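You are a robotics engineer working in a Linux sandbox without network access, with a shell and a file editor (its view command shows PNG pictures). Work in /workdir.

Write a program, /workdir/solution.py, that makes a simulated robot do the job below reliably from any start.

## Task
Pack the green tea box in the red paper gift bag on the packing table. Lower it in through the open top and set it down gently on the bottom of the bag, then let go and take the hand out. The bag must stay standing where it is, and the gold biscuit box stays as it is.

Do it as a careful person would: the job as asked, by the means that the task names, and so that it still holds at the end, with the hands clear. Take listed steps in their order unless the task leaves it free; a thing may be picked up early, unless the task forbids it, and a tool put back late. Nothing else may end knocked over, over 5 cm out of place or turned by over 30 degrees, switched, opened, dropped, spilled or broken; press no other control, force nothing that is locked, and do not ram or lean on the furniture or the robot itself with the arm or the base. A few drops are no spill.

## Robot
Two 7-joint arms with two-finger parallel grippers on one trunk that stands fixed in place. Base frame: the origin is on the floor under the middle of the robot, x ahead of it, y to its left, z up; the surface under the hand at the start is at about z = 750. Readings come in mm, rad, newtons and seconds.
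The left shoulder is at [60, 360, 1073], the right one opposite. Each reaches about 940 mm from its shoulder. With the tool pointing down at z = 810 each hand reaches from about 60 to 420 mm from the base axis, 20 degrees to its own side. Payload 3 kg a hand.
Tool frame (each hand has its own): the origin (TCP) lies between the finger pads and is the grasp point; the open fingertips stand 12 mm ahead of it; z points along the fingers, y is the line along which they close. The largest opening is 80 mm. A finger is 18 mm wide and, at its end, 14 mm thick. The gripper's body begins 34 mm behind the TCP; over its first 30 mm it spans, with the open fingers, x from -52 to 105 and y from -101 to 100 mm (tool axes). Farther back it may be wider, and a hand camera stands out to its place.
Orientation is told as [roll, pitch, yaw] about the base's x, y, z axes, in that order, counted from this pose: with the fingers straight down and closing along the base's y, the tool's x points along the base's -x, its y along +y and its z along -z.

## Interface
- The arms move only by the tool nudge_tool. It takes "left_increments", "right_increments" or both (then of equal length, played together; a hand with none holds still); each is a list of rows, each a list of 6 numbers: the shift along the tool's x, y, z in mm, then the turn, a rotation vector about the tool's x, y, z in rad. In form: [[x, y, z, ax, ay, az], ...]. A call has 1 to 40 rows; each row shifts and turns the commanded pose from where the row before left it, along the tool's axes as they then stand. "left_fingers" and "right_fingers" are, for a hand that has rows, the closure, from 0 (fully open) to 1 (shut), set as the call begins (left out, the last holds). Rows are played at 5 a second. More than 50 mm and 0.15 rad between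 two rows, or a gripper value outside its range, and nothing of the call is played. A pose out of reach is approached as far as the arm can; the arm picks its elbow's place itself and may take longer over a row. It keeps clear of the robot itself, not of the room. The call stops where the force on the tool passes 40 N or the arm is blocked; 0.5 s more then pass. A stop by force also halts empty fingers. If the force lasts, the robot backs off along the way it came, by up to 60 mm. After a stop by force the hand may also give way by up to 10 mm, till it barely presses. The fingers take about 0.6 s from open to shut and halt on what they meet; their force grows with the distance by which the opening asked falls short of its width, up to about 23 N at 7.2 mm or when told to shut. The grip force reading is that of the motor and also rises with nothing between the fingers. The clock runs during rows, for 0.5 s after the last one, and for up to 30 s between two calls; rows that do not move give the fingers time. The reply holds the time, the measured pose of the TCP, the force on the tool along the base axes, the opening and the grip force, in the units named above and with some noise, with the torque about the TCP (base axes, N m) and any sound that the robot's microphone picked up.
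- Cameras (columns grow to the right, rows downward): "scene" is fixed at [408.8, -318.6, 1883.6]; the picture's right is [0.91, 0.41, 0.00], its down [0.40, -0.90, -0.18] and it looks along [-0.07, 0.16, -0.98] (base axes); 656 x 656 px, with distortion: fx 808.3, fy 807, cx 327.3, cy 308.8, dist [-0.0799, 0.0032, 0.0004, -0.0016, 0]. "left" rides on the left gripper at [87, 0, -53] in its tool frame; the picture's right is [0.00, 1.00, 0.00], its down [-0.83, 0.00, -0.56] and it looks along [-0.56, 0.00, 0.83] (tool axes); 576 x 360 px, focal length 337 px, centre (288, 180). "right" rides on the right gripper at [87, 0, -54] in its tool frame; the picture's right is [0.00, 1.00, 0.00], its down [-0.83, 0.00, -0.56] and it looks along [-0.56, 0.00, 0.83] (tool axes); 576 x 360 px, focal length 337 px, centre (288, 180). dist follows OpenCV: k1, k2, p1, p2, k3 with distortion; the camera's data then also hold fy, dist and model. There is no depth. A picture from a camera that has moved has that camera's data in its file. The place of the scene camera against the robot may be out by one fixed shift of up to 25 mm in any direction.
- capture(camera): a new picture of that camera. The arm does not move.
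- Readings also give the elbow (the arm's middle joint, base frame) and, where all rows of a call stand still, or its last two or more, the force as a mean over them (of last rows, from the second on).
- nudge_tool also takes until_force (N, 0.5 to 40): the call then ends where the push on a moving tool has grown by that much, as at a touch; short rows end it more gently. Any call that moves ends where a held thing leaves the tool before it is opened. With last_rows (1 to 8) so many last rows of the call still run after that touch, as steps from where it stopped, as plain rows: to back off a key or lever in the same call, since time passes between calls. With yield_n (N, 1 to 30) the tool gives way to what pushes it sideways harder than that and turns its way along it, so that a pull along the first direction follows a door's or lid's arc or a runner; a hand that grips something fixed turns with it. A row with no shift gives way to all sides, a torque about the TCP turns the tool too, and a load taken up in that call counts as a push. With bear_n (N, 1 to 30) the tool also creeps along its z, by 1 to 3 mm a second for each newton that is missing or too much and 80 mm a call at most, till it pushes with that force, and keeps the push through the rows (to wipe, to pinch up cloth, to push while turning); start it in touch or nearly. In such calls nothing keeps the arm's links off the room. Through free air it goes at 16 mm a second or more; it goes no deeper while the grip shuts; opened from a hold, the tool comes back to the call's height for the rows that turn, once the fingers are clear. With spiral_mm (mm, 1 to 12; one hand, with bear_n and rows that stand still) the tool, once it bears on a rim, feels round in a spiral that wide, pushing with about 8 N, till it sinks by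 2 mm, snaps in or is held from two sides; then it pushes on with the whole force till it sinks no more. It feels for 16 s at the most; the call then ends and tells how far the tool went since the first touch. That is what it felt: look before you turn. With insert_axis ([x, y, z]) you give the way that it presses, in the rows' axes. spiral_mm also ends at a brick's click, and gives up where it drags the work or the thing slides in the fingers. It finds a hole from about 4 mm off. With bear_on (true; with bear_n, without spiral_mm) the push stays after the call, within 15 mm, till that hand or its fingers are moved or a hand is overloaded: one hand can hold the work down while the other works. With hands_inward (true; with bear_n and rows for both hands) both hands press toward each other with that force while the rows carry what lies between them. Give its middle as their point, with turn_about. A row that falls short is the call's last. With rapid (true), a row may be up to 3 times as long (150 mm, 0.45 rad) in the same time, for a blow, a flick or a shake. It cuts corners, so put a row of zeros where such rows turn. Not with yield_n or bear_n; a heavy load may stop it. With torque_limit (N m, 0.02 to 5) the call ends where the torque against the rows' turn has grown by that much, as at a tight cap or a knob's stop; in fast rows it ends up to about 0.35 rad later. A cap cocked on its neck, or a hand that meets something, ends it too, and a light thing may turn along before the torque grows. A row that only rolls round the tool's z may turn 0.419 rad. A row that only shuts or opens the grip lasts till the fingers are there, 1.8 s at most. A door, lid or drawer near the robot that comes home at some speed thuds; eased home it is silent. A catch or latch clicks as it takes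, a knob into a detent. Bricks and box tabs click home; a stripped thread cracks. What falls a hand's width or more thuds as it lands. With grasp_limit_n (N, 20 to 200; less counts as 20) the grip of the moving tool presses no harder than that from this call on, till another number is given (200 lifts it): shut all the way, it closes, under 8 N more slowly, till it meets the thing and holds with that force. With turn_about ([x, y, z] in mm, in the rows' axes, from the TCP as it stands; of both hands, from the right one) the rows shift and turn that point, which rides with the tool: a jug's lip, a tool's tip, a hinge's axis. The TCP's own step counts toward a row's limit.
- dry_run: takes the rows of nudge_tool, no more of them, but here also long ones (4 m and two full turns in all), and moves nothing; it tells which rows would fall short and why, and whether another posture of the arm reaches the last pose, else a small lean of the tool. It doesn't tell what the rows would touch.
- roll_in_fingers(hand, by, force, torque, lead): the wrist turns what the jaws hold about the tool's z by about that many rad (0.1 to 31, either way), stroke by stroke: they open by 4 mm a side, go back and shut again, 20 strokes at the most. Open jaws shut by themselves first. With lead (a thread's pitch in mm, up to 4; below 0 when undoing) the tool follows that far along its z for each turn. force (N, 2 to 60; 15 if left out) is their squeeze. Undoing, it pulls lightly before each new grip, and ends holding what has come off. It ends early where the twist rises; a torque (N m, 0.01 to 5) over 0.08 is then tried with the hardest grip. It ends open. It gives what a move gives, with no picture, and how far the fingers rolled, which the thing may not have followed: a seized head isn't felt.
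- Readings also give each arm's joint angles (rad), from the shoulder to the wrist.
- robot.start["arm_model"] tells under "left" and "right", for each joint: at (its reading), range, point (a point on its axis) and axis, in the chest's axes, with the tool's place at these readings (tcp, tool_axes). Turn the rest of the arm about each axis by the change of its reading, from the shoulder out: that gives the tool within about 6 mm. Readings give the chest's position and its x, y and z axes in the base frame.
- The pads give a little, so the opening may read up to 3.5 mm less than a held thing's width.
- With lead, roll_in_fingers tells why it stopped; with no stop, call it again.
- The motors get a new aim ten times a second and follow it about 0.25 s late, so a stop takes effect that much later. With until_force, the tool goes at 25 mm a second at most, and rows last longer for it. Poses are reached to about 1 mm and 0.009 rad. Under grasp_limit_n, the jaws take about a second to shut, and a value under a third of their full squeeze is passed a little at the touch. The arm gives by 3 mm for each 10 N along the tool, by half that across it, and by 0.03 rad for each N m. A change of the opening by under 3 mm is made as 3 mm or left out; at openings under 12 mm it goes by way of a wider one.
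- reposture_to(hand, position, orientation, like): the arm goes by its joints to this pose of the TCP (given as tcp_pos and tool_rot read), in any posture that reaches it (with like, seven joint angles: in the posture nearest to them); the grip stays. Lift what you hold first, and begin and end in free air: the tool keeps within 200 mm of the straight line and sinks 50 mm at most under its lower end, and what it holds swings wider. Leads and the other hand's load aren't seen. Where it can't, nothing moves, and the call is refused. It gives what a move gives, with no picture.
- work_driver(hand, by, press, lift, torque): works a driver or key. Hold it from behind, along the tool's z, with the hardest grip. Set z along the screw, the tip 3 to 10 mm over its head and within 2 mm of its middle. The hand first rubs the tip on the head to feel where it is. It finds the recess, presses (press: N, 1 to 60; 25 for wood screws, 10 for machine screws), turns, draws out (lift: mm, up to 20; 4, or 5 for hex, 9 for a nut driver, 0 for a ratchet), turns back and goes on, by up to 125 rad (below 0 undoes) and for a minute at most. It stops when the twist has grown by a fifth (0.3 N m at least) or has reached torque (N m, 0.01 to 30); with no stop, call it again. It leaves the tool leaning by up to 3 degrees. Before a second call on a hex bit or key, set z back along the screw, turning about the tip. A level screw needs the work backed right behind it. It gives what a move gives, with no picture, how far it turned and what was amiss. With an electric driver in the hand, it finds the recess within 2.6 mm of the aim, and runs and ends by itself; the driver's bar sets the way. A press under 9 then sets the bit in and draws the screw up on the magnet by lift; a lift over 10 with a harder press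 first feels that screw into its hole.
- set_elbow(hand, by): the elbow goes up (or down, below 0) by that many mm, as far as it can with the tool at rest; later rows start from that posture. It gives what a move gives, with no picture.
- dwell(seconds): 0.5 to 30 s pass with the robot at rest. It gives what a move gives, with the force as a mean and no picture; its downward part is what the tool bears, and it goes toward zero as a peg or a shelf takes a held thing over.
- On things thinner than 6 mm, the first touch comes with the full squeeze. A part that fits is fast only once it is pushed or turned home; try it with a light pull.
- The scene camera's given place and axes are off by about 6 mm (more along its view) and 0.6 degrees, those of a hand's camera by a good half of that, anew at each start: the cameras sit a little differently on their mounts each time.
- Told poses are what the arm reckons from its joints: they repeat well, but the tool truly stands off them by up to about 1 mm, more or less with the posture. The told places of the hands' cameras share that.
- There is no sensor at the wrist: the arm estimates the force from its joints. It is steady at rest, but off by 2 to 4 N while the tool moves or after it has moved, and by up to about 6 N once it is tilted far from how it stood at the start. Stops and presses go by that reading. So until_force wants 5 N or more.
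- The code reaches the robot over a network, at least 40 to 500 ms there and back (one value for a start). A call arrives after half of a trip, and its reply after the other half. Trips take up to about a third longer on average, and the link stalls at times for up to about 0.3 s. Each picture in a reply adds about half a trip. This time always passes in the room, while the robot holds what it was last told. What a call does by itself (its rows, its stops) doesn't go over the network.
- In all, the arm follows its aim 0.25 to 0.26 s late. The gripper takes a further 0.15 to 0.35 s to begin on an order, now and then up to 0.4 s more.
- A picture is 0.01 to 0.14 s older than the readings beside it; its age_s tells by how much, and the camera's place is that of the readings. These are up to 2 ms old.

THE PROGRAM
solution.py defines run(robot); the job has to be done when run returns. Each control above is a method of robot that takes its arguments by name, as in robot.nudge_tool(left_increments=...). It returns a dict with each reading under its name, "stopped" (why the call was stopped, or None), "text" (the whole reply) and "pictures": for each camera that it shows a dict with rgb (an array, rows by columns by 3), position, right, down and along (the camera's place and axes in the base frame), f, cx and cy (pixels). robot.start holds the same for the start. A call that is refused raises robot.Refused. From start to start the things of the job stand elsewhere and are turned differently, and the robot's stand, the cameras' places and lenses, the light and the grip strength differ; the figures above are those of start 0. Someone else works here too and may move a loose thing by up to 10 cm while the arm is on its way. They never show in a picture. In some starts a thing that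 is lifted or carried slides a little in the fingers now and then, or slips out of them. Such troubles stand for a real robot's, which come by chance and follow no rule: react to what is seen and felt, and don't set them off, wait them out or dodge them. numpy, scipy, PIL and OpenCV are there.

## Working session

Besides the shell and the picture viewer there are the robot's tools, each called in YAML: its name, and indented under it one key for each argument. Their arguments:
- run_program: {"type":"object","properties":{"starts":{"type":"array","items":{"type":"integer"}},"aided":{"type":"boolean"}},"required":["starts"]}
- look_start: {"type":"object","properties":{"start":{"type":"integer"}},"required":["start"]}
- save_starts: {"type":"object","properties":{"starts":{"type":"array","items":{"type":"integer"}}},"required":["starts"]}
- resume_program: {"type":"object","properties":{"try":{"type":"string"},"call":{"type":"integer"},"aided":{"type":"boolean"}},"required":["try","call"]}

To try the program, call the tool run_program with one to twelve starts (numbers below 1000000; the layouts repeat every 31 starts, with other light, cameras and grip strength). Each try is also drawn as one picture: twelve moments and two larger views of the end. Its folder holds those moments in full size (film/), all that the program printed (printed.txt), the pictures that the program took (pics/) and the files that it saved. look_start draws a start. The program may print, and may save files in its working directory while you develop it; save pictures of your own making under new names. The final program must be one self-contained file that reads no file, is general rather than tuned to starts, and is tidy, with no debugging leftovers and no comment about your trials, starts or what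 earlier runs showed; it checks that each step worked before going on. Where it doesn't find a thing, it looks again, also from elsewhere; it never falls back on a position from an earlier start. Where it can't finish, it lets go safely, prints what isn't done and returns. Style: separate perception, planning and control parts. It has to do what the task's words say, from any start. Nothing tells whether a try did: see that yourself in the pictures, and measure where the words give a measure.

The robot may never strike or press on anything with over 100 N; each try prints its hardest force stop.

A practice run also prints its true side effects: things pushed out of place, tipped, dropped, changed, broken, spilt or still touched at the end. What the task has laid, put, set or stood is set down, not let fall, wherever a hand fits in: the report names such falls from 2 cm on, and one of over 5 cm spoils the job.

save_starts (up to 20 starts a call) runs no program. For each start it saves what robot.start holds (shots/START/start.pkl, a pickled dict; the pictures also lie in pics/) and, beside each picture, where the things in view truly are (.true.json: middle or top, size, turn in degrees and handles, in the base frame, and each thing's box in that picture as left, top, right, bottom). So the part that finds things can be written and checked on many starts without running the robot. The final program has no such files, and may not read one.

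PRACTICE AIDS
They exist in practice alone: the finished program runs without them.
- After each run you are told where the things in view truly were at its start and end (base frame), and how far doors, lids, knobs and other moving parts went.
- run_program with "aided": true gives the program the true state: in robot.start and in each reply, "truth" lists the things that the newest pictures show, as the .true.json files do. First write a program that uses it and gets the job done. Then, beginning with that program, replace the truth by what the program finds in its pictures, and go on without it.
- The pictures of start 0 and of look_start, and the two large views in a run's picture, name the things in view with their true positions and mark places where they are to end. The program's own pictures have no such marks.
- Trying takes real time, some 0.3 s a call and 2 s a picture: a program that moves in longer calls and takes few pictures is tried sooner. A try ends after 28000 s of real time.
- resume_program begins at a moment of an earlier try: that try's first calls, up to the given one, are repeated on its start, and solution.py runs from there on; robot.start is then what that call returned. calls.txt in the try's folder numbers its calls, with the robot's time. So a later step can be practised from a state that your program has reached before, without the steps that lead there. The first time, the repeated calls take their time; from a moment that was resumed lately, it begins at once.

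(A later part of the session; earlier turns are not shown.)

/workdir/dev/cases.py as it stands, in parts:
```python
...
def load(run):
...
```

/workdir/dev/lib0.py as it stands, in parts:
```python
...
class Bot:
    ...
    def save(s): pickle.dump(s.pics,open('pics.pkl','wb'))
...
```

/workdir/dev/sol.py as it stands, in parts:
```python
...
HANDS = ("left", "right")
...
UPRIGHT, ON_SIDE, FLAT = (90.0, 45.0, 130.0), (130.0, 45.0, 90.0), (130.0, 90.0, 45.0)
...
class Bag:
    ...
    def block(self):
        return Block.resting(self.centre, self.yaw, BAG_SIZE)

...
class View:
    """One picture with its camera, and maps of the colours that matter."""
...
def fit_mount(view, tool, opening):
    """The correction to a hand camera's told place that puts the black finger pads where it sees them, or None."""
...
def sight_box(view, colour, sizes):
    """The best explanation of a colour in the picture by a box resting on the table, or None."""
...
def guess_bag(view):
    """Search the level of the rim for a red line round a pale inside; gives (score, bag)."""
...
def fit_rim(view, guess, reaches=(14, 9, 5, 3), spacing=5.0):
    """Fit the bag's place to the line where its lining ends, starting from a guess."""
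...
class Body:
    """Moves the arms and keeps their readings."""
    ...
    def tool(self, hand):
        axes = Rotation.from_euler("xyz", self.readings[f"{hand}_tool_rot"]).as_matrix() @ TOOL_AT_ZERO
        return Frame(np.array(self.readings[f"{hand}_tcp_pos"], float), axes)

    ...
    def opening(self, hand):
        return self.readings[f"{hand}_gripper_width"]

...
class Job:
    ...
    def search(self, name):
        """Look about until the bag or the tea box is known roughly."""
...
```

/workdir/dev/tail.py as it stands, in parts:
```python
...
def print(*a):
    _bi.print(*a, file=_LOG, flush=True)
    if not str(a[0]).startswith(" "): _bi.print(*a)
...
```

View /workdir/runs/045_start152/film.png

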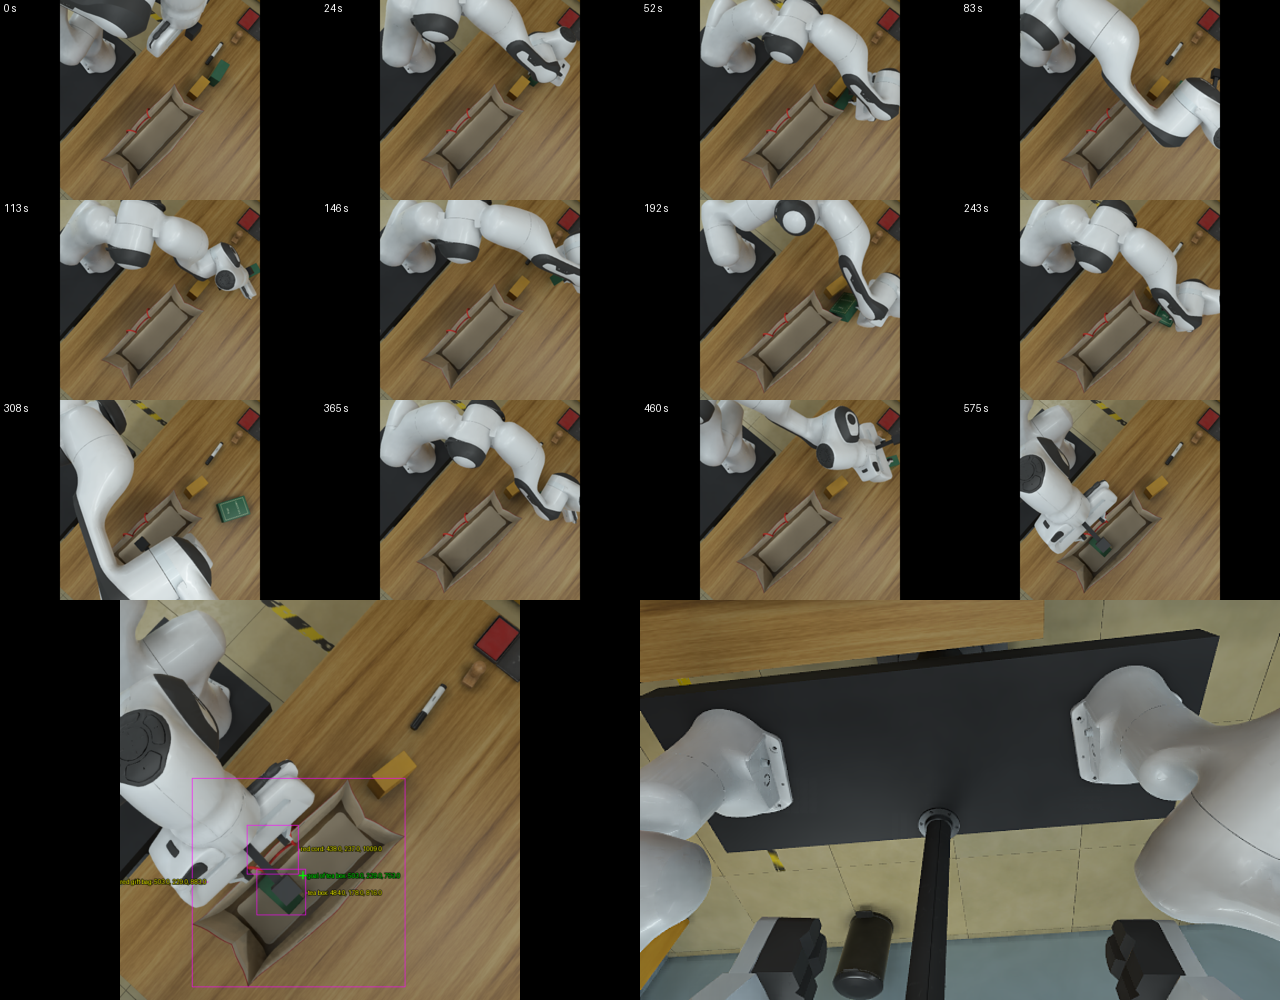

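View /workdir/runs/045_start153/film.png

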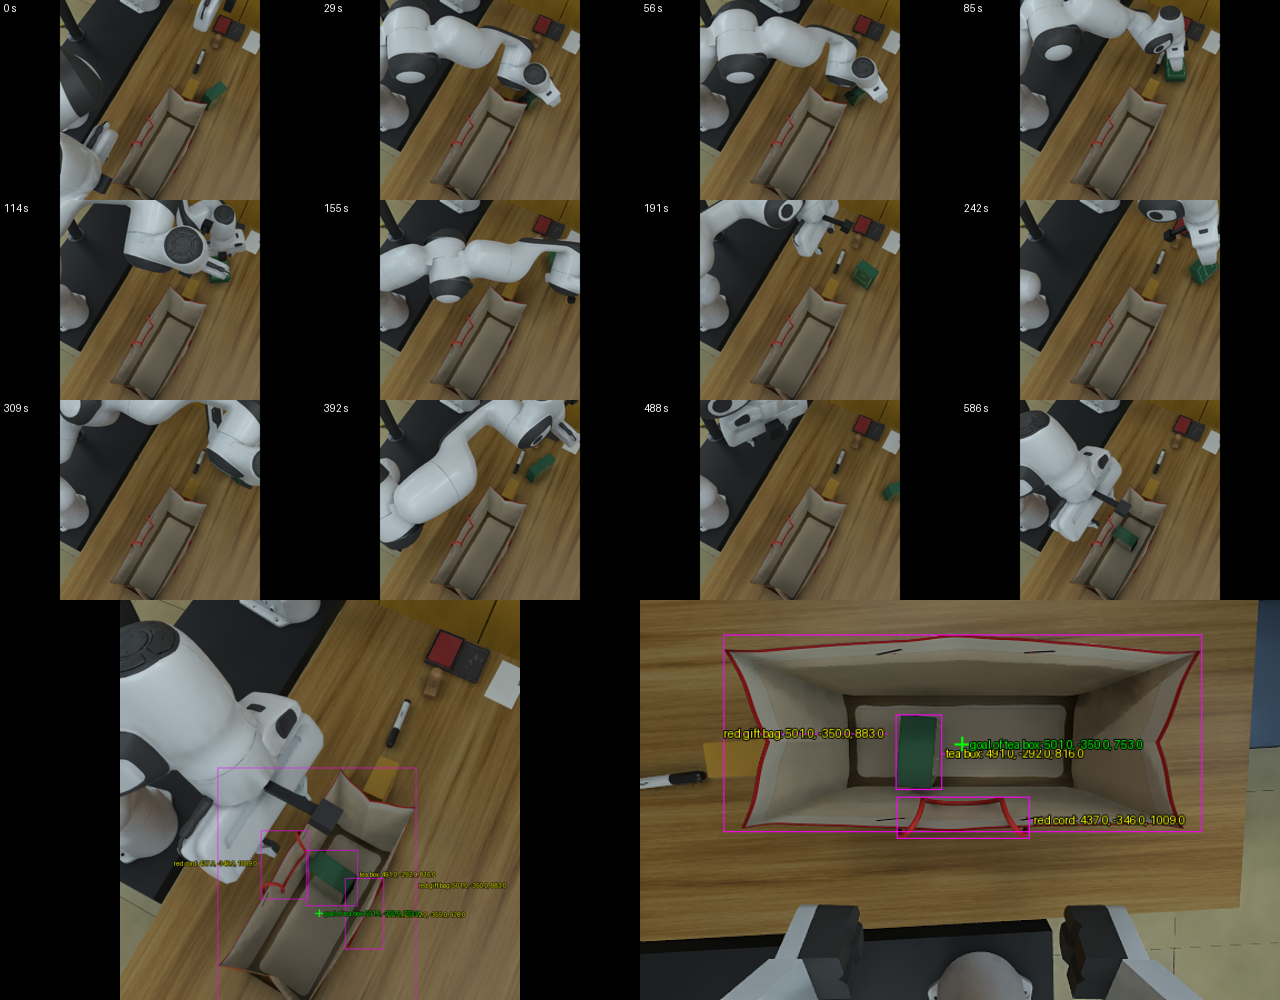

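```bash
cd /workdir; ls runs/045_start152 runs/045_start152/pics | head -120; cut -c1-220 runs/045_start152/calls.txt
```

```text
runs/045_start152:
calls.txt
film
film.png
pics
printed.txt
solution.py

runs/045_start152/pics:
000_left.json
000_left.png
000_right.json
000_right.png
000_scene.json
000_scene.png
003_left.json
003_left.png
005_left.json
005_left.png
010_left.json
010_left.png
012_left.json
012_left.png
020_left.json
020_left.png
023_left.json
023_left.png
025_left.json
025_left.png
029_left.json
029_left.png
040_left.json
040_left.png
042_left.json
042_left.png
047_left.json
047_left.png
049_left.json
049_left.png
055_left.json
055_left.png
063_left.json
063_left.png
065_left.json
065_left.png
068_left.json
068_left.png
071_left.json
071_left.png
074_left.json
074_left.png
084_left.json
084_left.png
086_left.json
086_left.png
089_left.json
089_left.png
094_left.json
094_left.png
105_right.json
105_right.png
107_left.json
107_left.png
111_right.json
111_right.png
118_left.json
118_left.png
128_right.json
128_right.png
132_left.json
132_left.png
134_left.json
134_left.png
143_left.json
143_left.png
145_left.json
145_left.png
147_left.json
147_left.png
149_left.json
149_left.png
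158_left.json
158_left.png
160_left.json
160_left.png
162_left.json
162_left.png
165_left.json
165_left.png
172_left.json
172_left.png
175_left.json
175_left.png
178_left.json
178_left.png
180_left.json
180_left.png
183_left.json
183_left.png
190_left.json
190_left.png
192_left.json
192_left.png
194_left.json
194_left.png
198_left.json
198_left.png
200_left.json
200_left.png
203_left.json
203_left.png
210_left.json
210_left.png
213_left.json
213_left.png
216_left.json
216_left.png
219_left.json
219_left.png
225_left.json
1 5.1 s nudge_tool
2 5.2 s capture
3 9.3 s nudge_tool
4 9.4 s capture
5 11.5 s nudge_tool
6 16.7 s nudge_tool
7 16.8 s capture
8 21.3 s nudge_tool
9 21.4 s capture
10 23.5 s nudge_tool
11 25.5 s nudge_tool
12 28.4 s nudge_tool
13 30.6 s nudge_tool
14 35.3 s nudge_tool
15 35.4 s capture
16 39.5 s nudge_tool
17 39.6 s capture
18 42.0 s nudge_tool
19 42.1 s capture
20 46.1 s nudge_tool
21 49.1 s nudge_tool
22 49.2 s capture
23 52.5 s nudge_tool
24 56.4 s nudge_tool
25 64.8 s nudge_tool
26 66.3 s nudge_tool
27 68.1 s nudge_tool
28 69.7 s nudge_tool
29 73.2 s nudge_tool
30 73.3 s capture
31 77.3 s nudge_tool
32 77.4 s capture
33 82.6 s nudge_tool
34 89.6 s nudge_tool
35 89.7 s capture
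36 94.2 s nudge_tool
37 94.3 s capture
38 96.4 s nudge_tool
39 105.2 s nudge_tool
40 108.8 s nudge_tool
41 108.9 s capture
42 112.7 s nudge_tool
43 114.4 s nudge_tool
44 115.8 s nudge_tool
45 117.4 s nudge_tool
46 122.1 s nudge_tool
47 122.3 s capture
48 127.6 s nudge_tool
49 127.7 s capture
50 130.2 s nudge_tool
51 130.3 s capture
52 132.7 s nudge_tool
53 136.9 s nudge_tool
54 137.0 s capture
55 141.5 s nudge_tool
56 141.6 s capture
57 143.7 s nudge_tool
58 145.6 s nudge_tool
59 148.7 s nudge_tool
60 151.1 s nudge_tool
61 153.1 s nudge_tool
62 155.1 s nudge_tool
63 158.8 s nudge_tool
64 158.9 s capture
65 163.2 s nudge_tool
66 163.3 s capture
67 166.3 s nudge_tool
68 166.4 s capture
69 170.3 s nudge_tool
70 172.0 s reposture_to
71 176.2 s nudge_tool
72 176.3 s capture
73 179.6 s nudge_tool
74 183.8 s nudge_tool
75 192.4 s nudge_tool
76 194.4 s nudge_tool
77 195.8 s nudge_tool
78 197.6 s nudge_tool
79 199.3 s nudge_tool
80 205.3 s nudge_tool
81 205.4 s capture
82 209.5 s nudge_tool
83 209.7 s capture
84 213.7 s nudge_tool
85 217.1 s nudge_tool
86 217.2 s capture
87 220.5 s nudge_tool
88 229.2 s nudge_tool
89 230.8 s nudge_tool
90 232.4 s reposture_to
91 239.2 s nudge_tool
92 239.3 s capture
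93 242.8 s nudge_tool
94 246.6 s nudge_tool
95 255.2 s nudge_tool
96 260.6 s nudge_tool
97 262.0 s nudge_tool
98 263.9 s nudge_tool
99 271.1 s nudge_tool
100 271.2 s capture
101 275.6 s nudge_tool
102 277.8 s nudge_tool
103 277.9 s capture
104 288.0 s nudge_tool
105 288.1 s capture
106 291.6 s nudge_tool
107 295.4 s nudge_tool
108 300.8 s nudge_tool
109 302.2 s nudge_tool
110 304.1 s nudge_tool
111 307.6 s nudge_tool
112 307.7 s capture
113 313.0 s nudge_tool
114 313.1 s capture
115 315.6 s nudge_tool
116 315.7 s capture
117 321.2 s nudge_tool
118 321.3 s capture
119 324.8 s nudge_tool
120 328.9 s nudge_tool
121 336.0 s nudge_tool
122 337.4 s nudge_tool
123 339.2 s nudge_tool
124 342.7 s nudge_tool
125 342.8 s capture
126 348.2 s nudge_tool
127 348.3 s capture
128 350.8 s nudge_tool
129 350.9 s capture
130 353.6 s nudge_tool
131 360.5 s nudge_tool
132 360.6 s capture
133 365.2 s nudge_tool
134 373.8 s nudge_tool
135 377.2 s nudge_tool
136 379.1 s nudge_tool
137 383.9 s nudge_tool
138 384.0 s capture
139 388.8 s nudge_tool
140 388.9 s capture
141 392.1 s nudge_tool
142 397.7 s nudge_tool
143 397.8 s capture
144 401.9 s nudge_tool
145 402.0 s capture
146 404.1 s nudge_tool
147 409.0 s nudge_tool
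148 409.1 s capture
149 412.6 s nudge_tool
150 414.2 s nudge_tool
151 415.6 s nudge_tool
152 417.6 s nudge_tool
153 422.3 s nudge_tool
154 422.4 s capture
155 426.5 s nudge_tool
156 426.6 s capture
157 429.2 s nudge_tool
158 429.3 s capture
159 432.4 s nudge_tool
160 436.9 s nudge_tool
161 437.0 s capture
162 441.3 s nudge_tool
163 441.4 s capture
164 443.9 s nudge_tool
165 451.1 s nudge_tool
166 451.3 s capture
167 455.1 s nudge_tool
168 456.9 s nudge_tool
169 458.3 s nudge_tool
170 460.1 s nudge_tool
171 463.6 s nudge_tool
172 463.7 s capture
173 472.9 s nudge_tool
174 475.5 s nudge_tool
175 475.6 s capture
176 478.9 s nudge_tool
177 484.2 s nudge_tool
178 484.3 s capture
179 488.8 s nudge_tool
180 488.9 s capture
181 491.0 s nudge_tool
182 493.1 s nudge_tool
183 495.1 s nudge_tool
184 496.8 s nudge_tool
185 501.4 s nudge_tool
186 501.6 s capture
187 506.6 s nudge_tool
188 506.7 s capture
189 508.9 s nudge_tool
190 515.3 s nudge_tool
191 515.4 s capture
192 519.9 s nudge_tool
193 520.0 s capture
194 522.1 s nudge_tool
195 524.0 s nudge_tool
196 527.0 s nudge_tool
197 535.6 s nudge_tool
198 539.4 s nudge_tool
199 539.5 s capture
200 548.2 s nudge_tool
201 554.9 s nudge_tool
202 558.9 s nudge_tool
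203 560.7 s nudge_tool
204 569.3 s nudge_tool
205 571.3 s nudge_tool
206 574.8 s nudge_tool
207 574.9 s capture
```

```bash
cd /workdir; cat runs/045_start152/pics/003_left.json | head -40; cat > dev/t_bagtrack.py <<'E'
import sys,glob,json; sys.path.insert(0,'dev')
from sol import *
from PIL import Image
np.set_printoptions(suppress=True,precision=0)
for f in sorted(glob.glob(sys.argv[1]+'/pics/*.json')):
    if 'scene' in f or 'true' in f: continue
    p=json.load(open(f)); p['rgb']=np.array(Image.open(f[:-5]+'.png').convert('RGB'))
    v=View(p,True,np.zeros(6)); s,b=guess_bag(v); fit=fit_rim(v,b); t=sight_box(v,v.green,(UPRIGHT,ON_SIDE,FLAT))
    print(f[-16:],v.origin, f"bag {fit.bag.centre[:2]} {np.degrees(fit.bag.yaw):.1f}" if fit.match>.6 and fit.length>600 else '', f"tea {t.block.centre} {np.degrees(t.block.yaw):.0f} m{t.match:.2f}" if t and t.match>.7 else '')
E
python3 dev/t_bagtrack.py runs/045_start152
```

```text
{"position": [505.6, 245.1, 1356.3], "right": [0.0366, 0.9993, -0.0017], "down": [0.9881, -0.036, 0.1497], "along": [0.1496, -0.0072, -0.9888], "f": 336.9, "cx": 288.0, "cy": 180.0, "age_s": 0.031}cs/000_left.json [ 294.  501. 1380.] bag [503. 249.] -93.6 tea [537. 646. 815.] 98 m0.95
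s/000_right.json [ 246.   38. 1413.] bag [505. 250.] -93.7 
cs/003_left.json [ 506.  245. 1356.]  
cs/005_left.json [ 535.  643. 1280.]  tea [538. 644. 815.] 98 m0.98
cs/010_left.json [524. 744. 968.]  tea [552. 571. 772.] 97 m0.82
cs/012_left.json [529. 714. 888.]  
cs/020_left.json [ 501.  249. 1355.]  
cs/023_left.json [ 557.  634. 1279.]  tea [566. 521. 795.] 94 m0.97
cs/025_left.json [ 566.  521. 1240.]  tea [566. 525. 795.] 95 m0.98
cs/029_left.json [ 598.  546. 1015.]  tea [564. 527. 795.] 95 m0.88
cs/040_left.json [ 502.  251. 1358.]  
cs/042_left.json [ 615.  572. 1241.]  tea [614. 570. 795.] 112 m0.98
cs/047_left.json [574. 671. 970.]  tea [610. 570. 795.] 112 m0.95
cs/049_left.json [598. 605. 921.]  tea [618. 544. 795.] 112 m0.72
cs/055_left.json [590. 607. 872.]  
cs/063_left.json [ 501.  251. 1356.]  
cs/065_left.json [ 642.  726. 1282.]  tea [641. 720. 815.] 67 m0.97
cs/068_left.json [ 512.  530. 1280.]  
cs/071_left.json [679. 819. 968.]  tea [616. 649. 772.] 67 m0.83
cs/074_left.json [667. 788. 889.]  
cs/084_left.json [ 501.  250. 1357.]  
cs/086_left.json [ 581.  556. 1278.]  tea [543. 469. 795.] 81 m0.98
cs/089_left.json [ 545.  474. 1240.]  tea [544. 472. 795.] 81 m0.97
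cs/094_left.json [682. 565. 931.]  tea [543. 471. 795.] 81 m0.83
s/105_right.json [ 501.  231. 1355.] bag [499. 227.] -96.8 
cs/107_left.json [ 629.  507. 1241.]  tea [609. 488. 772.] 104 m0.97
s/111_right.json [ 482.  445. 1272.]  
cs/118_left.json [604. 487. 974.]  tea [609. 490. 772.] 104 m0.77
s/128_right.json [ 500.  229. 1356.] bag [499. 228.] -96.9 tea [665. 614. 772.] 58 m0.82
cs/132_left.json [ 669.  625. 1220.]  tea [664. 617. 772.] 57 m0.96
cs/134_left.json [567. 677. 921.]  tea [661. 623. 772.] 57 m0.71
cs/143_left.json [ 501.  229. 1358.]  tea [695. 547. 815.] 147 m0.83
cs/145_left.json [ 699.  570. 1219.]  tea [700. 570. 772.] 57 m0.99
cs/147_left.json [ 504.  525. 1281.]  tea [703. 570. 772.] 57 m0.78
cs/149_left.json [601. 633. 921.]  
cs/158_left.json [ 503.  232. 1359.]  tea [662. 606. 815.] 145 m0.91
cs/160_left.json [ 675.  629. 1220.]  tea [677. 627. 772.] 57 m0.99
cs/162_left.json [ 502.  525. 1280.]  tea [679. 629. 772.] 58 m0.83
cs/165_left.json [647. 544. 945.]  tea [671. 622. 772.] 57 m0.74
cs/172_left.json [ 501.  231. 1358.]  
cs/175_left.json [ 608.  672. 1241.]  tea [608. 673. 795.] 57 m0.98
cs/178_left.json [655. 744. 965.]  tea [616. 683. 795.] 57 m0.76
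cs/180_left.json [653. 743. 882.]  
cs/183_left.json [622. 776. 896.]  
cs/190_left.json [ 505.  228. 1356.]  
cs/192_left.json [ 638.  692. 1240.]  tea [641. 693. 795.] 102 m0.99
cs/194_left.json [ 502.  525. 1281.]  
cs/198_left.json [599. 884. 882.]  
cs/200_left.json [609. 834. 814.]  
cs/203_left.json [600. 735. 977.]  tea [642. 807. 772.] 58 m0.74
cs/210_left.json [ 503.  229. 1355.]  
cs/213_left.json [ 612.  754. 1279.]  tea [609. 752. 815.] 57 m0.98
cs/216_left.json [553. 667. 969.]  tea [648. 815. 772.] 57 m0.83
cs/219_left.json [571. 692. 888.]  
cs/225_left.json [ 502.  231. 1356.]  
cs/227_left.json [ 624.  778. 1280.]  tea [635. 798. 815.] 53 m0.98
cs/231_left.json [570. 716. 969.]  tea [676. 861. 772.] 53 m0.83
cs/233_left.json [590. 741. 888.]  tea [627. 799. 815.] 60 m1.00
cs/239_left.json [ 566.  174. 1228.]  
cs/248_left.json [ 503.  229. 1357.]  tea [482. 176. 815.] -1 m0.98
```

```bash
cd /workdir; python3 - <<'E'
import sys,glob,json; sys.path.insert(0,'dev')
from sol import *
from PIL import Image
np.set_printoptions(suppress=True,precision=0)
ims=[]
for n in ('003','020','040','063','084','143','248'):
    f=f'runs/045_start152/pics/{n}_left.json'
    p=json.load(open(f)); p['rgb']=np.array(Image.open(f[:-5]+'.png').convert('RGB'))
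    v=View(p,True,np.zeros(6)); s,b=guess_bag(v); fit=fit_rim(v,b)
    print(n,round(s,2),b.centre,fit.bag.centre,np.degrees(fit.bag.yaw),fit.match,fit.length,fit.ends)
    if n in('063','084'): ims.append(p['rgb'])
for n in ('074','086'): ims.append(np.array(Image.open(f'runs/045_start152/pics/{n}_left.png').convert('RGB')))
Image.fromarray(np.vstack([np.hstack(ims[:2]),np.hstack(ims[2:])])).save('dev/m.png')
E
```

```text
003 0.7 [ 506.  250. 1046.] [ 500.  254. 1046.] -93.28244070582815 0.53 530.0 135.0
020 0.7 [ 506.  250. 1046.] [ 500.  254. 1046.] -93.25843738026448 0.54 540.0 135.0
040 0.71 [ 506.  250. 1046.] [ 500.  254. 1046.] -93.26279967227916 0.55 550.0 135.0
063 0.7 [ 506.  250. 1046.] [ 500.  254. 1046.] -93.24538269211243 0.565 565.0 135.0
084 0.71 [ 506.  226. 1046.] [ 503.  229. 1046.] -96.24488628242237 0.585 585.0 170.0
143 0.72 [ 506.  232. 1046.] [ 502.  233. 1046.] -96.35736115356151 0.585 585.0 135.0
248 0.73 [ 506.  226. 1046.] [ 503.  227. 1046.] -96.46154880867907 0.565 565.0 155.0
```

View /workdir/dev/m.png

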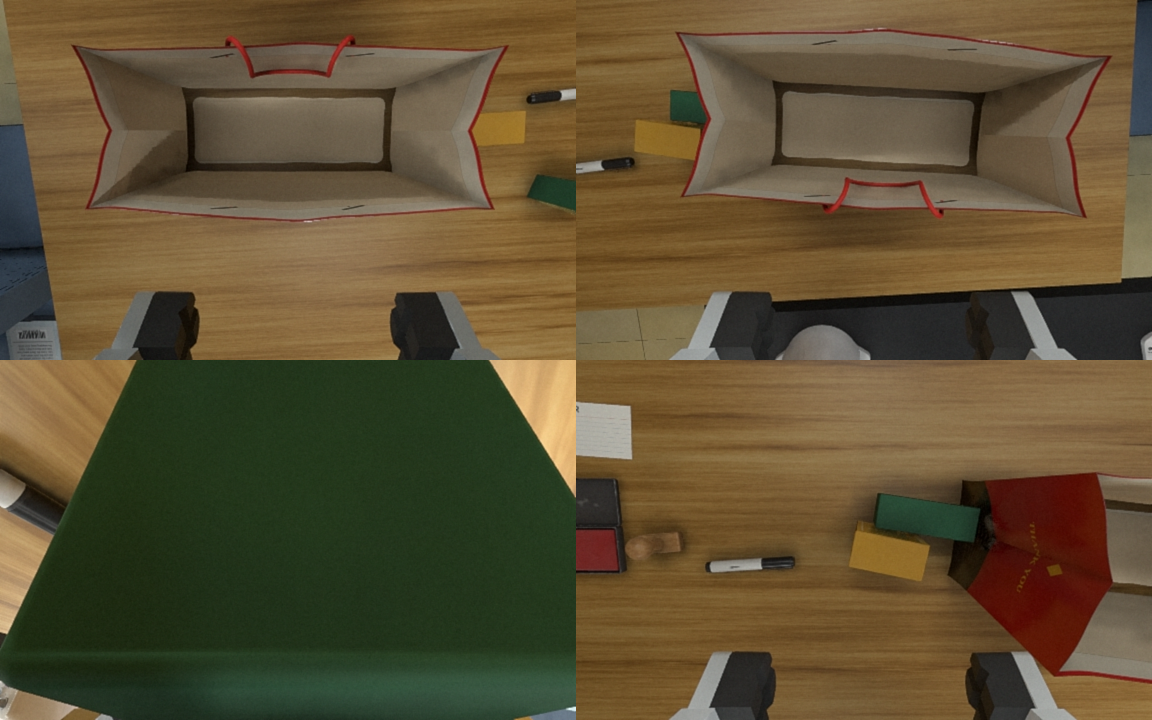

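save_starts:
  starts: [146,147,148,149,150,151,152,153,154,155,156,157]

```text
shots/146: start.pkl, pics/000_scene.true.json, pics/000_right.true.json, pics/000_left.true.json
shots/147: start.pkl, pics/000_scene.true.json, pics/000_right.true.json, pics/000_left.true.json
shots/148: start.pkl, pics/000_scene.true.json, pics/000_right.true.json, pics/000_left.true.json
shots/149: start.pkl, pics/000_scene.true.json, pics/000_right.true.json, pics/000_left.true.json
shots/150: start.pkl, pics/000_scene.true.json, pics/000_right.true.json, pics/000_left.true.json
shots/151: start.pkl, pics/000_scene.true.json, pics/000_right.true.json, pics/000_left.true.json
shots/152: start.pkl, pics/000_scene.true.json, pics/000_right.true.json, pics/000_left.true.json
shots/153: start.pkl, pics/000_scene.true.json, pics/000_right.true.json, pics/000_left.true.json
shots/154: start.pkl, pics/000_scene.true.json, pics/000_right.true.json, pics/000_left.true.json
shots/155: start.pkl, pics/000_scene.true.json, pics/000_right.true.json, pics/000_left.true.json
shots/156: start.pkl, pics/000_scene.true.json, pics/000_right.true.json, pics/000_left.true.json
shots/157: start.pkl, pics/000_scene.true.json, pics/000_right.true.json, pics/000_left.true.json
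```

```bash
cd /workdir; cat > dev/t_margin.py <<'E'
import sys,glob,json,pickle; sys.path.insert(0,'dev')
from sol import *
from PIL import Image
np.set_printoptions(suppress=True,precision=1,linewidth=200)
class R: pass
for run in sorted(glob.glob(f'runs/{sys.argv[1]}_start*')):
    i=run.split('start')[1]; r=R(); r.start=pickle.load(open(f'shots/{i}/start.pkl','rb')); b=Body(r)
    M={h:fit_mount(View(r.start['pictures'][h],True,np.zeros(6)),b.tool(h),b.opening(h)) for h in HANDS}
    out=[]
    for f in sorted(glob.glob(run+'/pics/*.json')):
        if 'scene' in f or 'true' in f or '/000_' in f: continue
        p=json.load(open(f))
        if p['position'][2]<1330: continue
        h='left' if 'left' in f else 'right'; p['rgb']=np.array(Image.open(f[:-5]+'.png').convert('RGB'))
        v=View(p,True,M[h] if M[h] is not None else np.zeros(6)); s,g=guess_bag(v); fit=fit_rim(v,g)
        if s>0.4: out.append(f"{h[0]}{fit.match:.2f}/{fit.length:.0f}")
    print(i,{h:(None if m is None else m[:3]) for h,m in M.items()},' '.join(out))
E
python3 dev/t_margin.py 045
```

```text
146 {'left': array([-0.9, -0.9,  1.9]), 'right': array([0.5, 1.4, 0.6])} r0.89/865 r0.89/890
147 {'left': array([ 2.8, -0.1, -2.6]), 'right': array([ 3.2, -1.2,  2.1])} r0.98/985 r0.99/990
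148 {'left': array([-0.3, -3.8, -1.8]), 'right': array([-3. , -0.7,  2.9])} r0.93/895 l0.98/930 r0.91/855 r0.92/855 r0.95/950
149 {'left': array([-0.4,  0.5, -0.6]), 'right': array([ 0.7, -0.6, -0.7])} l0.94/935 l0.93/930
150 {'left': array([-2.6,  0.1, -0. ]), 'right': array([ 0.7, -1.5, -2.9])} r0.98/980 r0.98/985
151 {'left': array([ 0.6,  3.8, -0.2]), 'right': array([-2.2,  0.3, -4.8])} r0.88/880 r0.87/870 r0.89/890
152 {'left': array([-2.3, -1. ,  6.7]), 'right': array([-2. , -1.1, -1.4])} l0.97/975 l0.96/950 l0.97/940 l0.95/955 l0.95/915 r0.98/940 r0.98/975 l0.97/950 l0.96/965 l0.96/965 l0.96/965 l0.97/970 l0.97/970 l0.97/970
153 {'left': array([-0.7, -0.8, -1.3]), 'right': array([-1.5,  1.7, -1.4])} r0.99/965 r0.98/970 r0.98/985 r0.98/985 r0.98/985 r0.98/985 r0.98/985 r0.98/985 r0.98/985 r0.98/980 r0.98/985 r0.98/985 r0.99/990 r0.98/985
154 {'left': array([ 1.4, -0.4,  0.5]), 'right': array([-5.4,  0.9, -2.7])} r0.97/920 r0.98/935 r0.98/960 r0.98/980
155 {'left': array([4.1, 1.2, 6.2]), 'right': array([-1.1, -1.6,  0.6])} r0.96/965 r0.96/960
156 {'left': array([-4.3,  1.8, -8.3]), 'right': array([-2.6,  0.4,  7.4])} l0.98/985
157 {'left': array([1.3, 3.7, 3. ]), 'right': array([ 2.1,  1. , -4.5])} r0.99/955 r0.97/935 r0.98/980
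```

```bash
cd /workdir; cat dev/tail.py; sed -n 1,120p runs/043_start131/log.txt | cut -c1-200
```

```text
# ---------------- development tail ----------------
import pickle as _pickle, time as _time
np.set_printoptions(suppress=True, linewidth=200, precision=1)
_PICS = []
import builtins as _bi
_LOG = open("log.txt", "w")
def print(*a):
    _bi.print(*a, file=_LOG, flush=True)
    if not str(a[0]).startswith(" "): _bi.print(*a)
def _truth(reply):
    t = reply.get("truth")
    if not t: return ""
    out = []
    for x in (t["things"] if isinstance(t, dict) else t):
        if x["name"] == "tea box": out.append(f"tea {x.get('centre')} y{x.get('yaw')} t{x.get('tilt')}")
        if x["name"] == "red gift bag": out.append(f"bag {np.mean(x['corners'], axis=0) if 'corners' in x else x.get('centre')} top {x.get('top_z')}")
    return " TRUE " + "; ".join(out)
_nudge = Body.nudge
def nudge(self, hand, rows, **o):
    try: return _nudge(self, hand, rows, **o)
    finally:
        r = self.readings; p = self.pose(hand)
        print(f"  t{r['time']:.0f} {hand[0]} {len(rows)}r {p.point} hd{np.degrees(wrap(p.heading)):.0f} ln{np.degrees(p.lean):.0f} w{r[hand+'_gripper_width']} F{r[hand+'_wrist_force']} q{np.round(r[hand+'_joint angles'],2).tolist()}", (r['stopped'] or '')[:110], ('TEXT ' + ' | '.join(l for l in r['text'].split('\n') if not l.startswith(('left_', 'right_', 'chest', 'time')))[:400]) if any(k in r['text'] for k in ('short', 'reach', 'sound', 'heard', 'thud', 'block')) else '')
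Body.nudge = nudge
def picture(self, camera):
    r = self.robot.capture(camera=camera); p = dict(r["pictures"][camera])
    print(f"  pic{len(_PICS)} {camera}{_truth(r)}")
    _PICS.append(dict(p, cam=camera, state={k: v for k, v in self.readings.items() if k not in ('pictures', 'text', 'truth')}, truth=r.get("truth")))
    return p
Body.picture = picture
def _log(name, show):
    f = globals()[name]
    def g(*a, **k):
        r = f(*a, **k); print(f"    {name}:", show(r, *a)); return r
    globals()[name] = g
_b = lambda b: f"{b.centre} y{np.degrees(wrap(b.yaw, np.pi)):.1f}"
_log("fit_rim", lambda r, *a: f"{_b(r.bag)} m{r.match:.2f} len{r.length:.0f} ends{r.ends:.0f}")
_log("sight_box", lambda r, v, c, s: r and f"{'tea' if len(s) > 1 else 'gold'} {_b(r.block)} m{r.match:.2f} {r.whole}")
_log("sight_held_box", lambda r, v, t, e: r and f"d{r.centre - e.centre} swing{np.degrees(turn_vector(r.axes @ e.axes.T)[1]):.1f}")
_log("fit_mount", lambda r, *a: r if r is None else r[:3])
_log("plan_giving_way", lambda r, *a: r and r.end.pose.point)
_refit = refit_box
def refit_box(v, c, g, *a):
    r = _refit(v, c, g, *a)
    if a: print(f"    refit: {_b(r.block)} m{r.match:.2f}")
    return r
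_hover = Job.hover_over_bag
def hover(self, hand):
    p = plan_packing(self.body.stance(hand), self.scene)
    if p: print(f"    entry side {p.entry.side} tw{np.degrees(p.entry.twist):.0f} ease{np.degrees(p.entry.ease):.0f} rim{p.rim_gap:.1f} q{np.round(p.descent.end.joints, 2).tolist()}")
    return _hover(self, hand)
Job.hover_over_bag = hover
_choose = Job.choose_step
def choose(self):
    st = _choose(self)
    if isinstance(st, (Tip, Drag)): print(f"{type(st).__name__} {st.stroke.hand[0]} gap{gap_to(st.stroke.spheres, self.scene.bystanders):.0f} ln{np.degrees(st.stroke.end.pose.lean):.0f} {_b(self.scene.tea)} to {_b(st.after)}")
    else:
        g = st.pick.grip
        print(f"{type(st).__name__} h{self.scene.tea.size[2]:.0f} {st.pick.approach.hand[0]} ln{np.degrees(g.lean):.0f} o{g.offset:.0f} w{g.opening:.0f} gap{gap_to(st.pick.descent.spheres, self.scene.bystanders):.0f}" + (f" to {st.carry.end.pose.point[:2]}" if isinstance(st, Move) else ""))
    return st
Job.choose_step = choose
_assume = Body.assume
def assume(self, st):
    h = st.chain.hand; q = self.joints(h); _assume(self, st)
    if np.abs(st.joints - q).max() > 0.1: print(f"  reposture {h} {np.round(q, 2).tolist()} -> {np.round(self.joints(h), 2).tolist()} asked {np.round(st.joints, 2).tolist()} t{self.readings['time']}")
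Body.assume = assume
def run(robot):
    try: Job(robot).run()
    finally: _pickle.dump(_PICS, open("pics.pkl", "wb"))
    fit_mount: [-0.8  0.8 -4. ]
    fit_mount: [3.7 0.9 6.6]
    sight_box: tea [367.1 323.7 815. ] y-89.5 m0.86 True
    sight_box: None
    sight_box: None
    sight_box: gold [512.4 327.3 815. ] y-89.9 m0.86 True
    sight_box: None
    sight_box: gold [525.4 328.4 815. ] y89.6 m0.92 True
    plan_giving_way: [ 348.1 -220.9 1326. ]
  t6 r 15r [ 347.9 -221.  1325.3] hd-133 ln0 w79.9 F[1.2, -0.9, -1.9] q[0.59, -0.66, -0.08, 2.02, -0.05, 1.78, -0.31]  
  t13 l 32r [ 451.4   47.9 1268.7] hd-2 ln-25 w79.9 F[1.1, 1.4, -0.3] q[0.59, -0.39, 0.15, 2.09, -0.26, 1.11, -2.36]  
  pic0 left
    fit_rim: [ 501.2   51.2 1046. ] y86.9 m0.98 len970 ends270
    sight_box: tea [378.5 332.8 815. ] y-89.5 m0.83 True
  t17 l 14r [ 313.3  323.8 1192.2] hd0 ln-26 w79.9 F[1.9, -0.4, 0.8] q[0.48, -1.36, -0.16, 2.81, -0.34, 1.27, -2.69]  
  pic1 left
    sight_box: tea [378.2 331.3 815. ] y89.9 m0.96 True
    sight_box: gold [507.6 334.7 815. ] y-78.2 m0.43 False
  t20 l 8r [ 471.   328.7 1193. ] hd-0 ln-26 w79.9 F[0.2, 0.6, 0.3] q[0.54, -0.78, -0.37, 2.55, -0.44, 0.93, -2.74]  
  pic2 left
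    sight_box: gold [527.1 331.7 815. ] y89.4 m0.67 True
Pack h130 r ln22 o28 w70 gap18
  t23 r 4r [ 347.9 -221.  1325.3] hd-133 ln0 w70.0 F[-0.2, -1.2, -2.4] q[0.59, -0.66, -0.08, 2.02, -0.05, 1.78, -0.31]  
    plan_giving_way: [ 348.5  498.5 1326. ]
  t28 l 21r [ 349.3  498.6 1326.6] hd87 ln0 w79.9 F[1.4, 0.6, 0.7] q[0.04, -0.7, -0.28, 2.01, -0.18, 1.8, -1.84]  
  t33 r 23r [376.7 328.2 950.8] hd-90 ln22 w70.0 F[1.9, -1.7, 0.5] q[0.93, 0.63, 0.23, 1.61, 0.08, 0.57, -0.54]  
  pic3 right
    refit: [379.4 326.1 815. ] y-89.3 m0.90
  t38 r 19r [379.5 353.3 869.2] hd-89 ln22 w70.0 F[-0.1, -0.3, 0.1] q[0.96, 0.83, 0.21, 1.48, 0.04, 0.49, -0.54]  
  pic4 right
    sight_held_box: d[-3.3  0.3  2.7] swing0.1
  t40 r 5r [379.4 353.3 868.9] hd-89 ln22 w44.4 F[0.0, -0.3, 0.2] q[0.97, 0.83, 0.21, 1.48, 0.04, 0.5, -0.53]  
  t42 r 6r [378.5 359.8 931.5] hd-90 ln22 w44.4 F[1.6, 0.0, -3.6] q[0.96, 0.75, 0.22, 1.45, 0.04, 0.61, -0.5]  
  t45 r 12r [ 378.7  358.1 1211.9] hd-90 ln22 w34.4 F[1.1, -2.2, -1.7] q[0.97, 0.63, 0.25, 0.92, 0.01, 1.25, -0.42] stopped in row 12 (right hand): the held thing left the tool; the commanded pose is 
Setback: the box slipped out of the fingers.
  t47 r 4r [ 378.7  358.  1212.1] hd-90 ln22 w56.6 F[0.9, -2.2, -1.5] q[0.97, 0.63, 0.25, 0.93, 0.01, 1.25, -0.42]  
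    plan_giving_way: [ 189.8  -67.6 1326. ]
  t50 r 15r [ 189.6  -67.3 1325.6] hd-90 ln0 w56.6 F[1.7, -0.2, -1.2] q[0.87, -0.67, 0.16, 2.02, 0.1, 1.78, -0.55]  
  t55 l 20r [ 556.1   48.1 1268.6] hd177 ln-26 w79.9 F[2.1, -0.6, 1.3] q[0.28, 0.64, 0.44, 0.63, 0.01, 2.29, 0.64]  
  pic5 left
    fit_rim: [ 500.6   48.7 1046. ] y86.9 m0.97 len975 ends265
    sight_box: tea [474.9 488.8 772.5] y-89.7 m0.89 False
  t60 l 14r [ 433.6  358.  1194.2] hd180 ln-26 w79.9 F[0.4, -1.4, 1.3] q[-0.22, -0.28, 0.19, 2.01, 0.04, 1.86, -0.04]  
  pic6 left
    sight_box: tea [475.2 487.3 772.5] y-89.9 m0.96 True
  t62 l 8r [ 530.3  488.3 1131.7] hd180 ln-26 w79.9 F[0.8, -1.2, 1.3] q[-0.3, 0.07, 0.08, 1.78, -0.1, 1.74, -0.21]  
  pic7 left
    sight_box: tea [475.7 487.6 772.5] y-89.5 m0.98 True
    sight_box: gold [527.2 326.9 815. ] y-89.6 m0.94 True
Drag l gap13 ln15 [475.7 487.6 772.5] y-89.5 to [370.  570.  772.5] y60.5
  t65 l 4r [ 530.1  487.9 1132.1] hd180 ln-26 w64.0 F[0.6, -1.2, 1.6] q[-0.3, 0.07, 0.08, 1.78, -0.1, 1.73, -0.21]  
  t71 l 25r [484.3 502.  891. ] hd61 ln15 w64.0 F[2.0, -0.1, -0.6] q[-0.11, 0.11, -0.26, 2.43, 0.26, 0.83, -2.66]  
  pic8 left
    refit: [475.9 486.7 772.5] y89.9 m1.00
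  t75 l 14r [475.6 485.8 828.2] hd60 ln15 w64.0 F[0.9, -2.1, 0.5] q[-0.11, 0.24, -0.21, 2.46, 0.36, 0.67, -2.72]  
  t79 l 19r [472.9 480.8 809.3] hd60 ln15 w64.0 F[0.4, -0.9, 4.9] q[-0.12, 0.28, -0.19, 2.47, 0.4, 0.62, -2.75] stopped in row 17 (left hand): the force on the tool changed by as much as was asked; th
  t87 l 40r [400.6 540.2 808.7] hd39 ln15 w63.6 F[4.9, -4.1, 11.9] q[-0.22, 0.22, -0.26, 2.59, 0.19, 0.61, -3.11]  
  t91 l 17r [368.6 566.9 808.6] hd30 ln15 w64.5 F[5.5, -3.1, 12.8] q[-0.27, 0.19, -0.3, 2.63, 0.08, 0.58, -3.26]  
  t93 l 4r [366.3 566.8 890.1] hd29 ln15 w64.0 F[1.8, -0.8, 1.1] q[-0.26, -0.06, -0.32, 2.64, -0.06, 0.83, -3.17]  
  t95 l 6r [ 366.1  567.6 1102.9] hd30 ln15 w64.0 F[1.4, -1.3, -0.3] q[-0.26, -0.42, -0.29, 2.37, -0.12, 1.45, -3.1]  
  t98 l 14r [ 347.6  523.9 1133.1] hd61 ln-25 w64.0 F[0.5, 0.3, 0.4] q[-0.47, -0.98, 0.06, 2.83, -0.26, 0.95, -2.4]  
  pic9 left
    sight_box: tea [384.1 557.7 772.5] y67.0 m0.98 True
    sight_box: gold [527. 352. 815.] y40.0 m0.41 False
Tip l gap25 ln0 [384.1 557.7 772.5] y67.0 to [457.8 526.5 795. ] y67.0
  t101 l 4r [ 348.1  524.  1132.9] hd61 ln-25 w79.9 F[0.7, 0.2, 0.3] q[-0.47, -0.98, 0.06, 2.83, -0.26, 0.95, -2.4]  
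  reposture left [-0.47, -0.98, 0.06, 2.83, -0.26, 0.95, -2.4] -> [0.19, -1.08, -0.45, 2.77, -0.81, 1.23, -1.95] asked [0.2, -1.09, -0.46, 2.77, -0.82, 1.25, -1.94] t102.9
  t111 l 37r [369.8 563.9 891.3] hd-113 ln0 w79.9 F[0.2, 0.3, 1.0] q[-0.3, -0.19, -0.3, 2.87, 0.21, 0.38, 0.37]  
  pic10 left
    refit: [385.2 555.5 772.5] y66.9 m1.00
  t116 l 18r [371.5 561.1 805.6] hd-113 ln0 w79.9 F[1.0, 0.5, 0.0] q[-0.22, 0.17, -0.22, 2.76, 0.98, 0.18, -0.22]  
  t124 l 40r [491.9 510.1 848.9] hd-113 ln-0 w79.9 F[1.3, -2.5, 1.3] q[0.57, 0.54, -0.79, 2.17, 0.01, 1.1, 0.91]  
  t128 l 14r [491.7 510.2 917.6] hd-113 ln-0 w79.9 F[2.8, -1.9, 1.3] q[0.64, 0.38, -0.87, 2.16, -0.1, 1.24, 0.95]  
  t130 l 6r [ 492.3  508.9 1129.5] hd-113 ln-0 w79.9 F[1.3, -1.5, 0.3] q[0.73, 0.02, -0.91, 1.89, -0.32, 1.77, 1.0]  
  t132 l 8r [ 480.2  577.6 1153.5] hd-113 ln-25 w79.9 F[1.4, -1.6, -0.2] q[0.66, -0.11, -1.19, 1.87, 0.16, 1.66, 0.65]  
  pic11 left
    sight_box: tea [458.1 526.9 795. ] y67.2 m0.98 True
    sight_box: gold [530.5 366.6 815. ] y20.0 m0.32 False
  t134 l 8r [ 526.5  380.8 1193.3] hd-89 ln-25 w79.9 F[0.9, 0.2, -0.8] q[0.63, -0.36, -0.73, 2.07, 0.21, 1.38, 1.47]  
  pic12 left
    sight_box: gold [528.6 330.9 815. ] y90.0 m0.71 True
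Move h90 l ln-45 o45 w70 gap45 to [438.8 548.9]
  t137 l 4r [ 526.4  381.2 1193.2] hd-89 ln-25 w70.0 F[0.8, 0.3, -0.8] q[0.63, -0.36, -0.73, 2.07, 0.21, 1.38, 1.47]  
  t142 l 19r [499.3 623.5 877.5] hd-113 ln-45 w70.0 F[1.2, -0.4, 0.2] q[0.06, 0.82, -0.9, 1.73, 0.79, 1.77, 0.03]  
  pic13 left
    refit: [456.4 524.7 795. ] y67.2 m1.00
  t146 l 19r [474.5 565.1 817.4] hd-113 ln-45 w70.0 F[2.2, -0.4, 0.7] q[0.18, 0.81, -0.87, 1.96, 0.86, 1.6, -0.01]  
  pic14 left
    sight_held_box: d[-1.   0.4  0.8] swing-0.4
  t149 l 5r [474.4 565.3 817.6] hd-113 ln-45 w44.4 F[2.1, -0.4, 0.6] q[0.18, 0.81, -0.87, 1.96, 0.86, 1.6, -0.02]  
  t158 l 40r [442.1 550.2 886.8] hd166 ln36 w44.4 F[1.4, 0.9, -2.2] q[1.65, 0.04, -2.11, 2.69, 1.65, 0.43, -2.24]  
  t159 l 5r [438.7 549.7 874.6] hd157 ln45 w44.4 F[2.0, 1.4, -1.4] q[1.58, -0.05, -2.16, 2.69, 1.66, 0.6, -2.52]  
  pic15 left
    sight_held_box: d[-2.6  0.6  2. ] swing-0.9
  t163 l 15r [438.  549.8 857.1] hd157 ln45 w44.2 F[1.6, 1.6, -0.1] q[1.62, -0.14, -2.22, 2.67, 1.69, 0.54, -2.6] stopped in row 15 (left hand): the force on the tool changed by as much as was asked; 
  t165 l 4r [438.3 549.4 857.4] hd157 ln44 w56.3 F[0.8, 1.4, -0.5] q[1.63, -0.14, -2.21, 2.67, 1.69, 0.53, -2.6]  
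  t167 l 4r [383.8 572.8 917.6] hd157 ln44 w56.3 F[1.4, 1.9, -1.0] q[1.53, 0.3, -2.29, 2.8, 1.5, 0.92, -2.38]  
  t168 l 6r [ 383.   572.3 1125.7] hd157 ln44 w56.3 F[2.3, 2.5, -0.4] q[1.56, 0.82, -2.59, 2.65, 1.19, 1.44, -1.89]  
  t172 l 14r [ 514.4  518.1 1193.5] hd157 ln-26 w56.3 F[1.5, -1.1, 2.0] q[1.11, 0.84, -1.85, 1.74, 0.38, 1.83, -1.24]  
  pic16 left
    sight_box: tea [459.1 540.7 815. ] y-22.9 m0.97 True
    sight_box: gold [528.5 327.7 815. ] y-86.9 m0.89 False
  t175 l 8r [ 582.7  331.  1193.7] hd180 ln-25 w56.3 F[2.3, -1.3, 0.6] q[1.06, 0.92, -1.73, 1.38, 0.71, 2.2, -0.56]  
  pic17 left
    sight_box: gold [527.3 329.1 815. ] y89.7 m0.85 True
Pack h130 l ln22 o28 w70 gap101
  t178 l 4r [ 582.5  331.4 1193.9] hd180 ln-25 w70.3 F[2.3, -1.3, 0.6] q[1.06, 0.92, -1.73, 1.38, 0.71, 2.2, -0.56]  
  t182 l 17r [454.5 542.1 951.6] hd157 ln22 w70.3 F[0.8, 0.7, 1.1] q[1.37, 0.69, -1.86, 2.63, 1.31, 0.99, -1.82]  
  pic18 left
    refit: [460.4 540.7 815. ] y-22.9 m1.00
  t186 l 19r [487.  530.2 870.3] hd157 ln22 w70.3 F[1.1, 0.4, -0.5] q[1.06, 0.64, -1.41, 2.55, 1.54, 0.84, -1.94]  
  pic19 left
    sight_held_box: d[-0.8 -0.  -0.2] swing-0.0
  t189 l 5r [487.2 530.  870.3] hd157 ln22 w44.2 F[1.3, 0.4, -0.6] q[1.06, 0.64, -1.41, 2.55, 1.54, 0.84, -1.94]  
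  t191 l 6r [485.  528.7 931.4] hd157 ln22 w34.3 F[0.7, 0.7, 0.7] q[1.3, 0.63, -1.7, 2.57, 1.35, 0.9, -1.79] stopped in row 6 (left hand): the held thing left the tool; the commanded pose is now the m
Setback: the box slipped out of the fingers.
  t193 l 4r [485.1 528.8 931.3] hd157 ln22 w56.1 F[0.7, 0.9, 0.6] q[1.3, 0.63, -1.7, 2.57, 1.35, 0.9, -1.79]  
  t194 l 5r [ 484.5  529.8 1103. ] hd157 ln22 w56.1 F[1.1, 2.2, -1.5] q[1.52, 0.81, -2.19, 2.43, 1.04, 1.28, -1.54]  
    plan_giving_way: [ 347.2 -219.2 1326. ]
  t197 r 9r [ 346.8 -219.8 1325.9] hd-130 ln-0 w56.6 F[1.1, 0.0, -0.9] q[0.58, -0.66, -0.07, 2.02, -0.05, 1.78, -0.36]  
```

```bash
cd /workdir; python3 - <<'E'
import glob,re,collections
tot=collections.Counter(); sl=collections.Counter()
for f in sorted(glob.glob('runs/0*/log.txt')):
    L=open(f).read().split('\n')
    if not any('slipped' in l for l in L): continue
    seq=[];cur=None
    for l in L:
        m=re.match(r'(Pack|Move) h(\d+)',l)
        if m: cur=[m.group(1)+m.group(2),'']; seq.append(cur)
        if 'slipped' in l and cur: cur[1]='!'
    for k,s in seq: tot[k]+=1; sl[k]+=bool(s)
    print(f[5:-8],' '.join(a+b for a,b in seq))
print(tot,sl)
E
grep -h sight_held_box runs/04[2-4]*/log.txt | python3 -c "
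import sys,re,numpy as np
D=[]
for l in sys.stdin:
    m=re.search(r'd\[(.*)\] swing(.*)',l)
    if m: D.append([*map(float,m.group(1).split()),float(m.group(2))])
    else: print(l.strip())
D=np.array(D); print(len(D),np.percentile(D,[0,5,50,95,100],axis=0).round(1))"
```

```text
012_start2 
012_start5 
013_start5 
013_start67 
029_start14 Pack130! Pack130
029_start17 Move130 Move130 Pack130! Pack130! Pack130
029_start2 Move130 Pack130! Move90 Pack130
031_start20 Pack130!
031_start32 Pack130! Pack130!
038_start32 Pack130! Pack130! Pack130! Move90 Pack130
039_start0 Pack130! Move90 Move90 Pack130
039_start10 Pack130! Move90 Move90 Pack130
039_start11 Move130 Pack130!
039_start3 Pack130! Move90 Pack130
039_start4 Pack130! Move90 Pack130
039_start5 Pack130! Pack130! Pack130! Pack130
039_start6 Move130 Pack130! Move90 Pack130
039_start8 Pack130! Move90 Pack130
040_start11 Move130 Pack130! Move90 Pack130
040_start13 Pack130! Move90 Pack130
040_start15 Pack130! Move90 Pack130
040_start16 Pack130! Move90 Pack130
040_start18 Pack130! Move90 Pack130
040_start19 Move130 Pack130! Move90 Pack130
040_start2 Move130 Pack130! Pack130
040_start21 Pack130! Move90 Move90 Pack130
040_start25 Pack130! Move130 Pack130
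040_start28 Pack130! Move90 Pack130
040_start7 Pack130! Move90 Pack130
040_start9 Move130 Pack130! Move90 Pack130
042_start105 Move130! Move130 Pack130
042_start110 Move130 Move130 Pack130! Move90! Pack130! Pack130
042_start115 Pack130! Pack130 Move90 Pack130
042_start123 Move130 Move130 Pack130! Move130 Pack130
043_start126 Move130 Pack130! Move90! Move90! Pack130
043_start131 Pack130! Move90 Pack130! Pack130! Pack130! Pack130! Move90! Move90 Move90 Pack130! Move90 Move90! Move90
043_start135 Move130 Pack130! Pack130
044_start136 Move130 Pack130! Pack130
044_start141 Move130 Pack130! Pack130
Counter({'Pack130': 78, 'Move90': 32, 'Move130': 21}) Counter({'Pack130': 46, 'Move90': 5, 'Move130': 1})
137 [[-15.6  -2.1  -4.5  -4.6]
 [ -3.1  -1.5  -0.8  -0.8]
 [ -0.9   0.    0.7  -0.1]
 [  0.5   1.2   2.6   0.4]
 [  1.3   2.3  23.9   0.9]]
```

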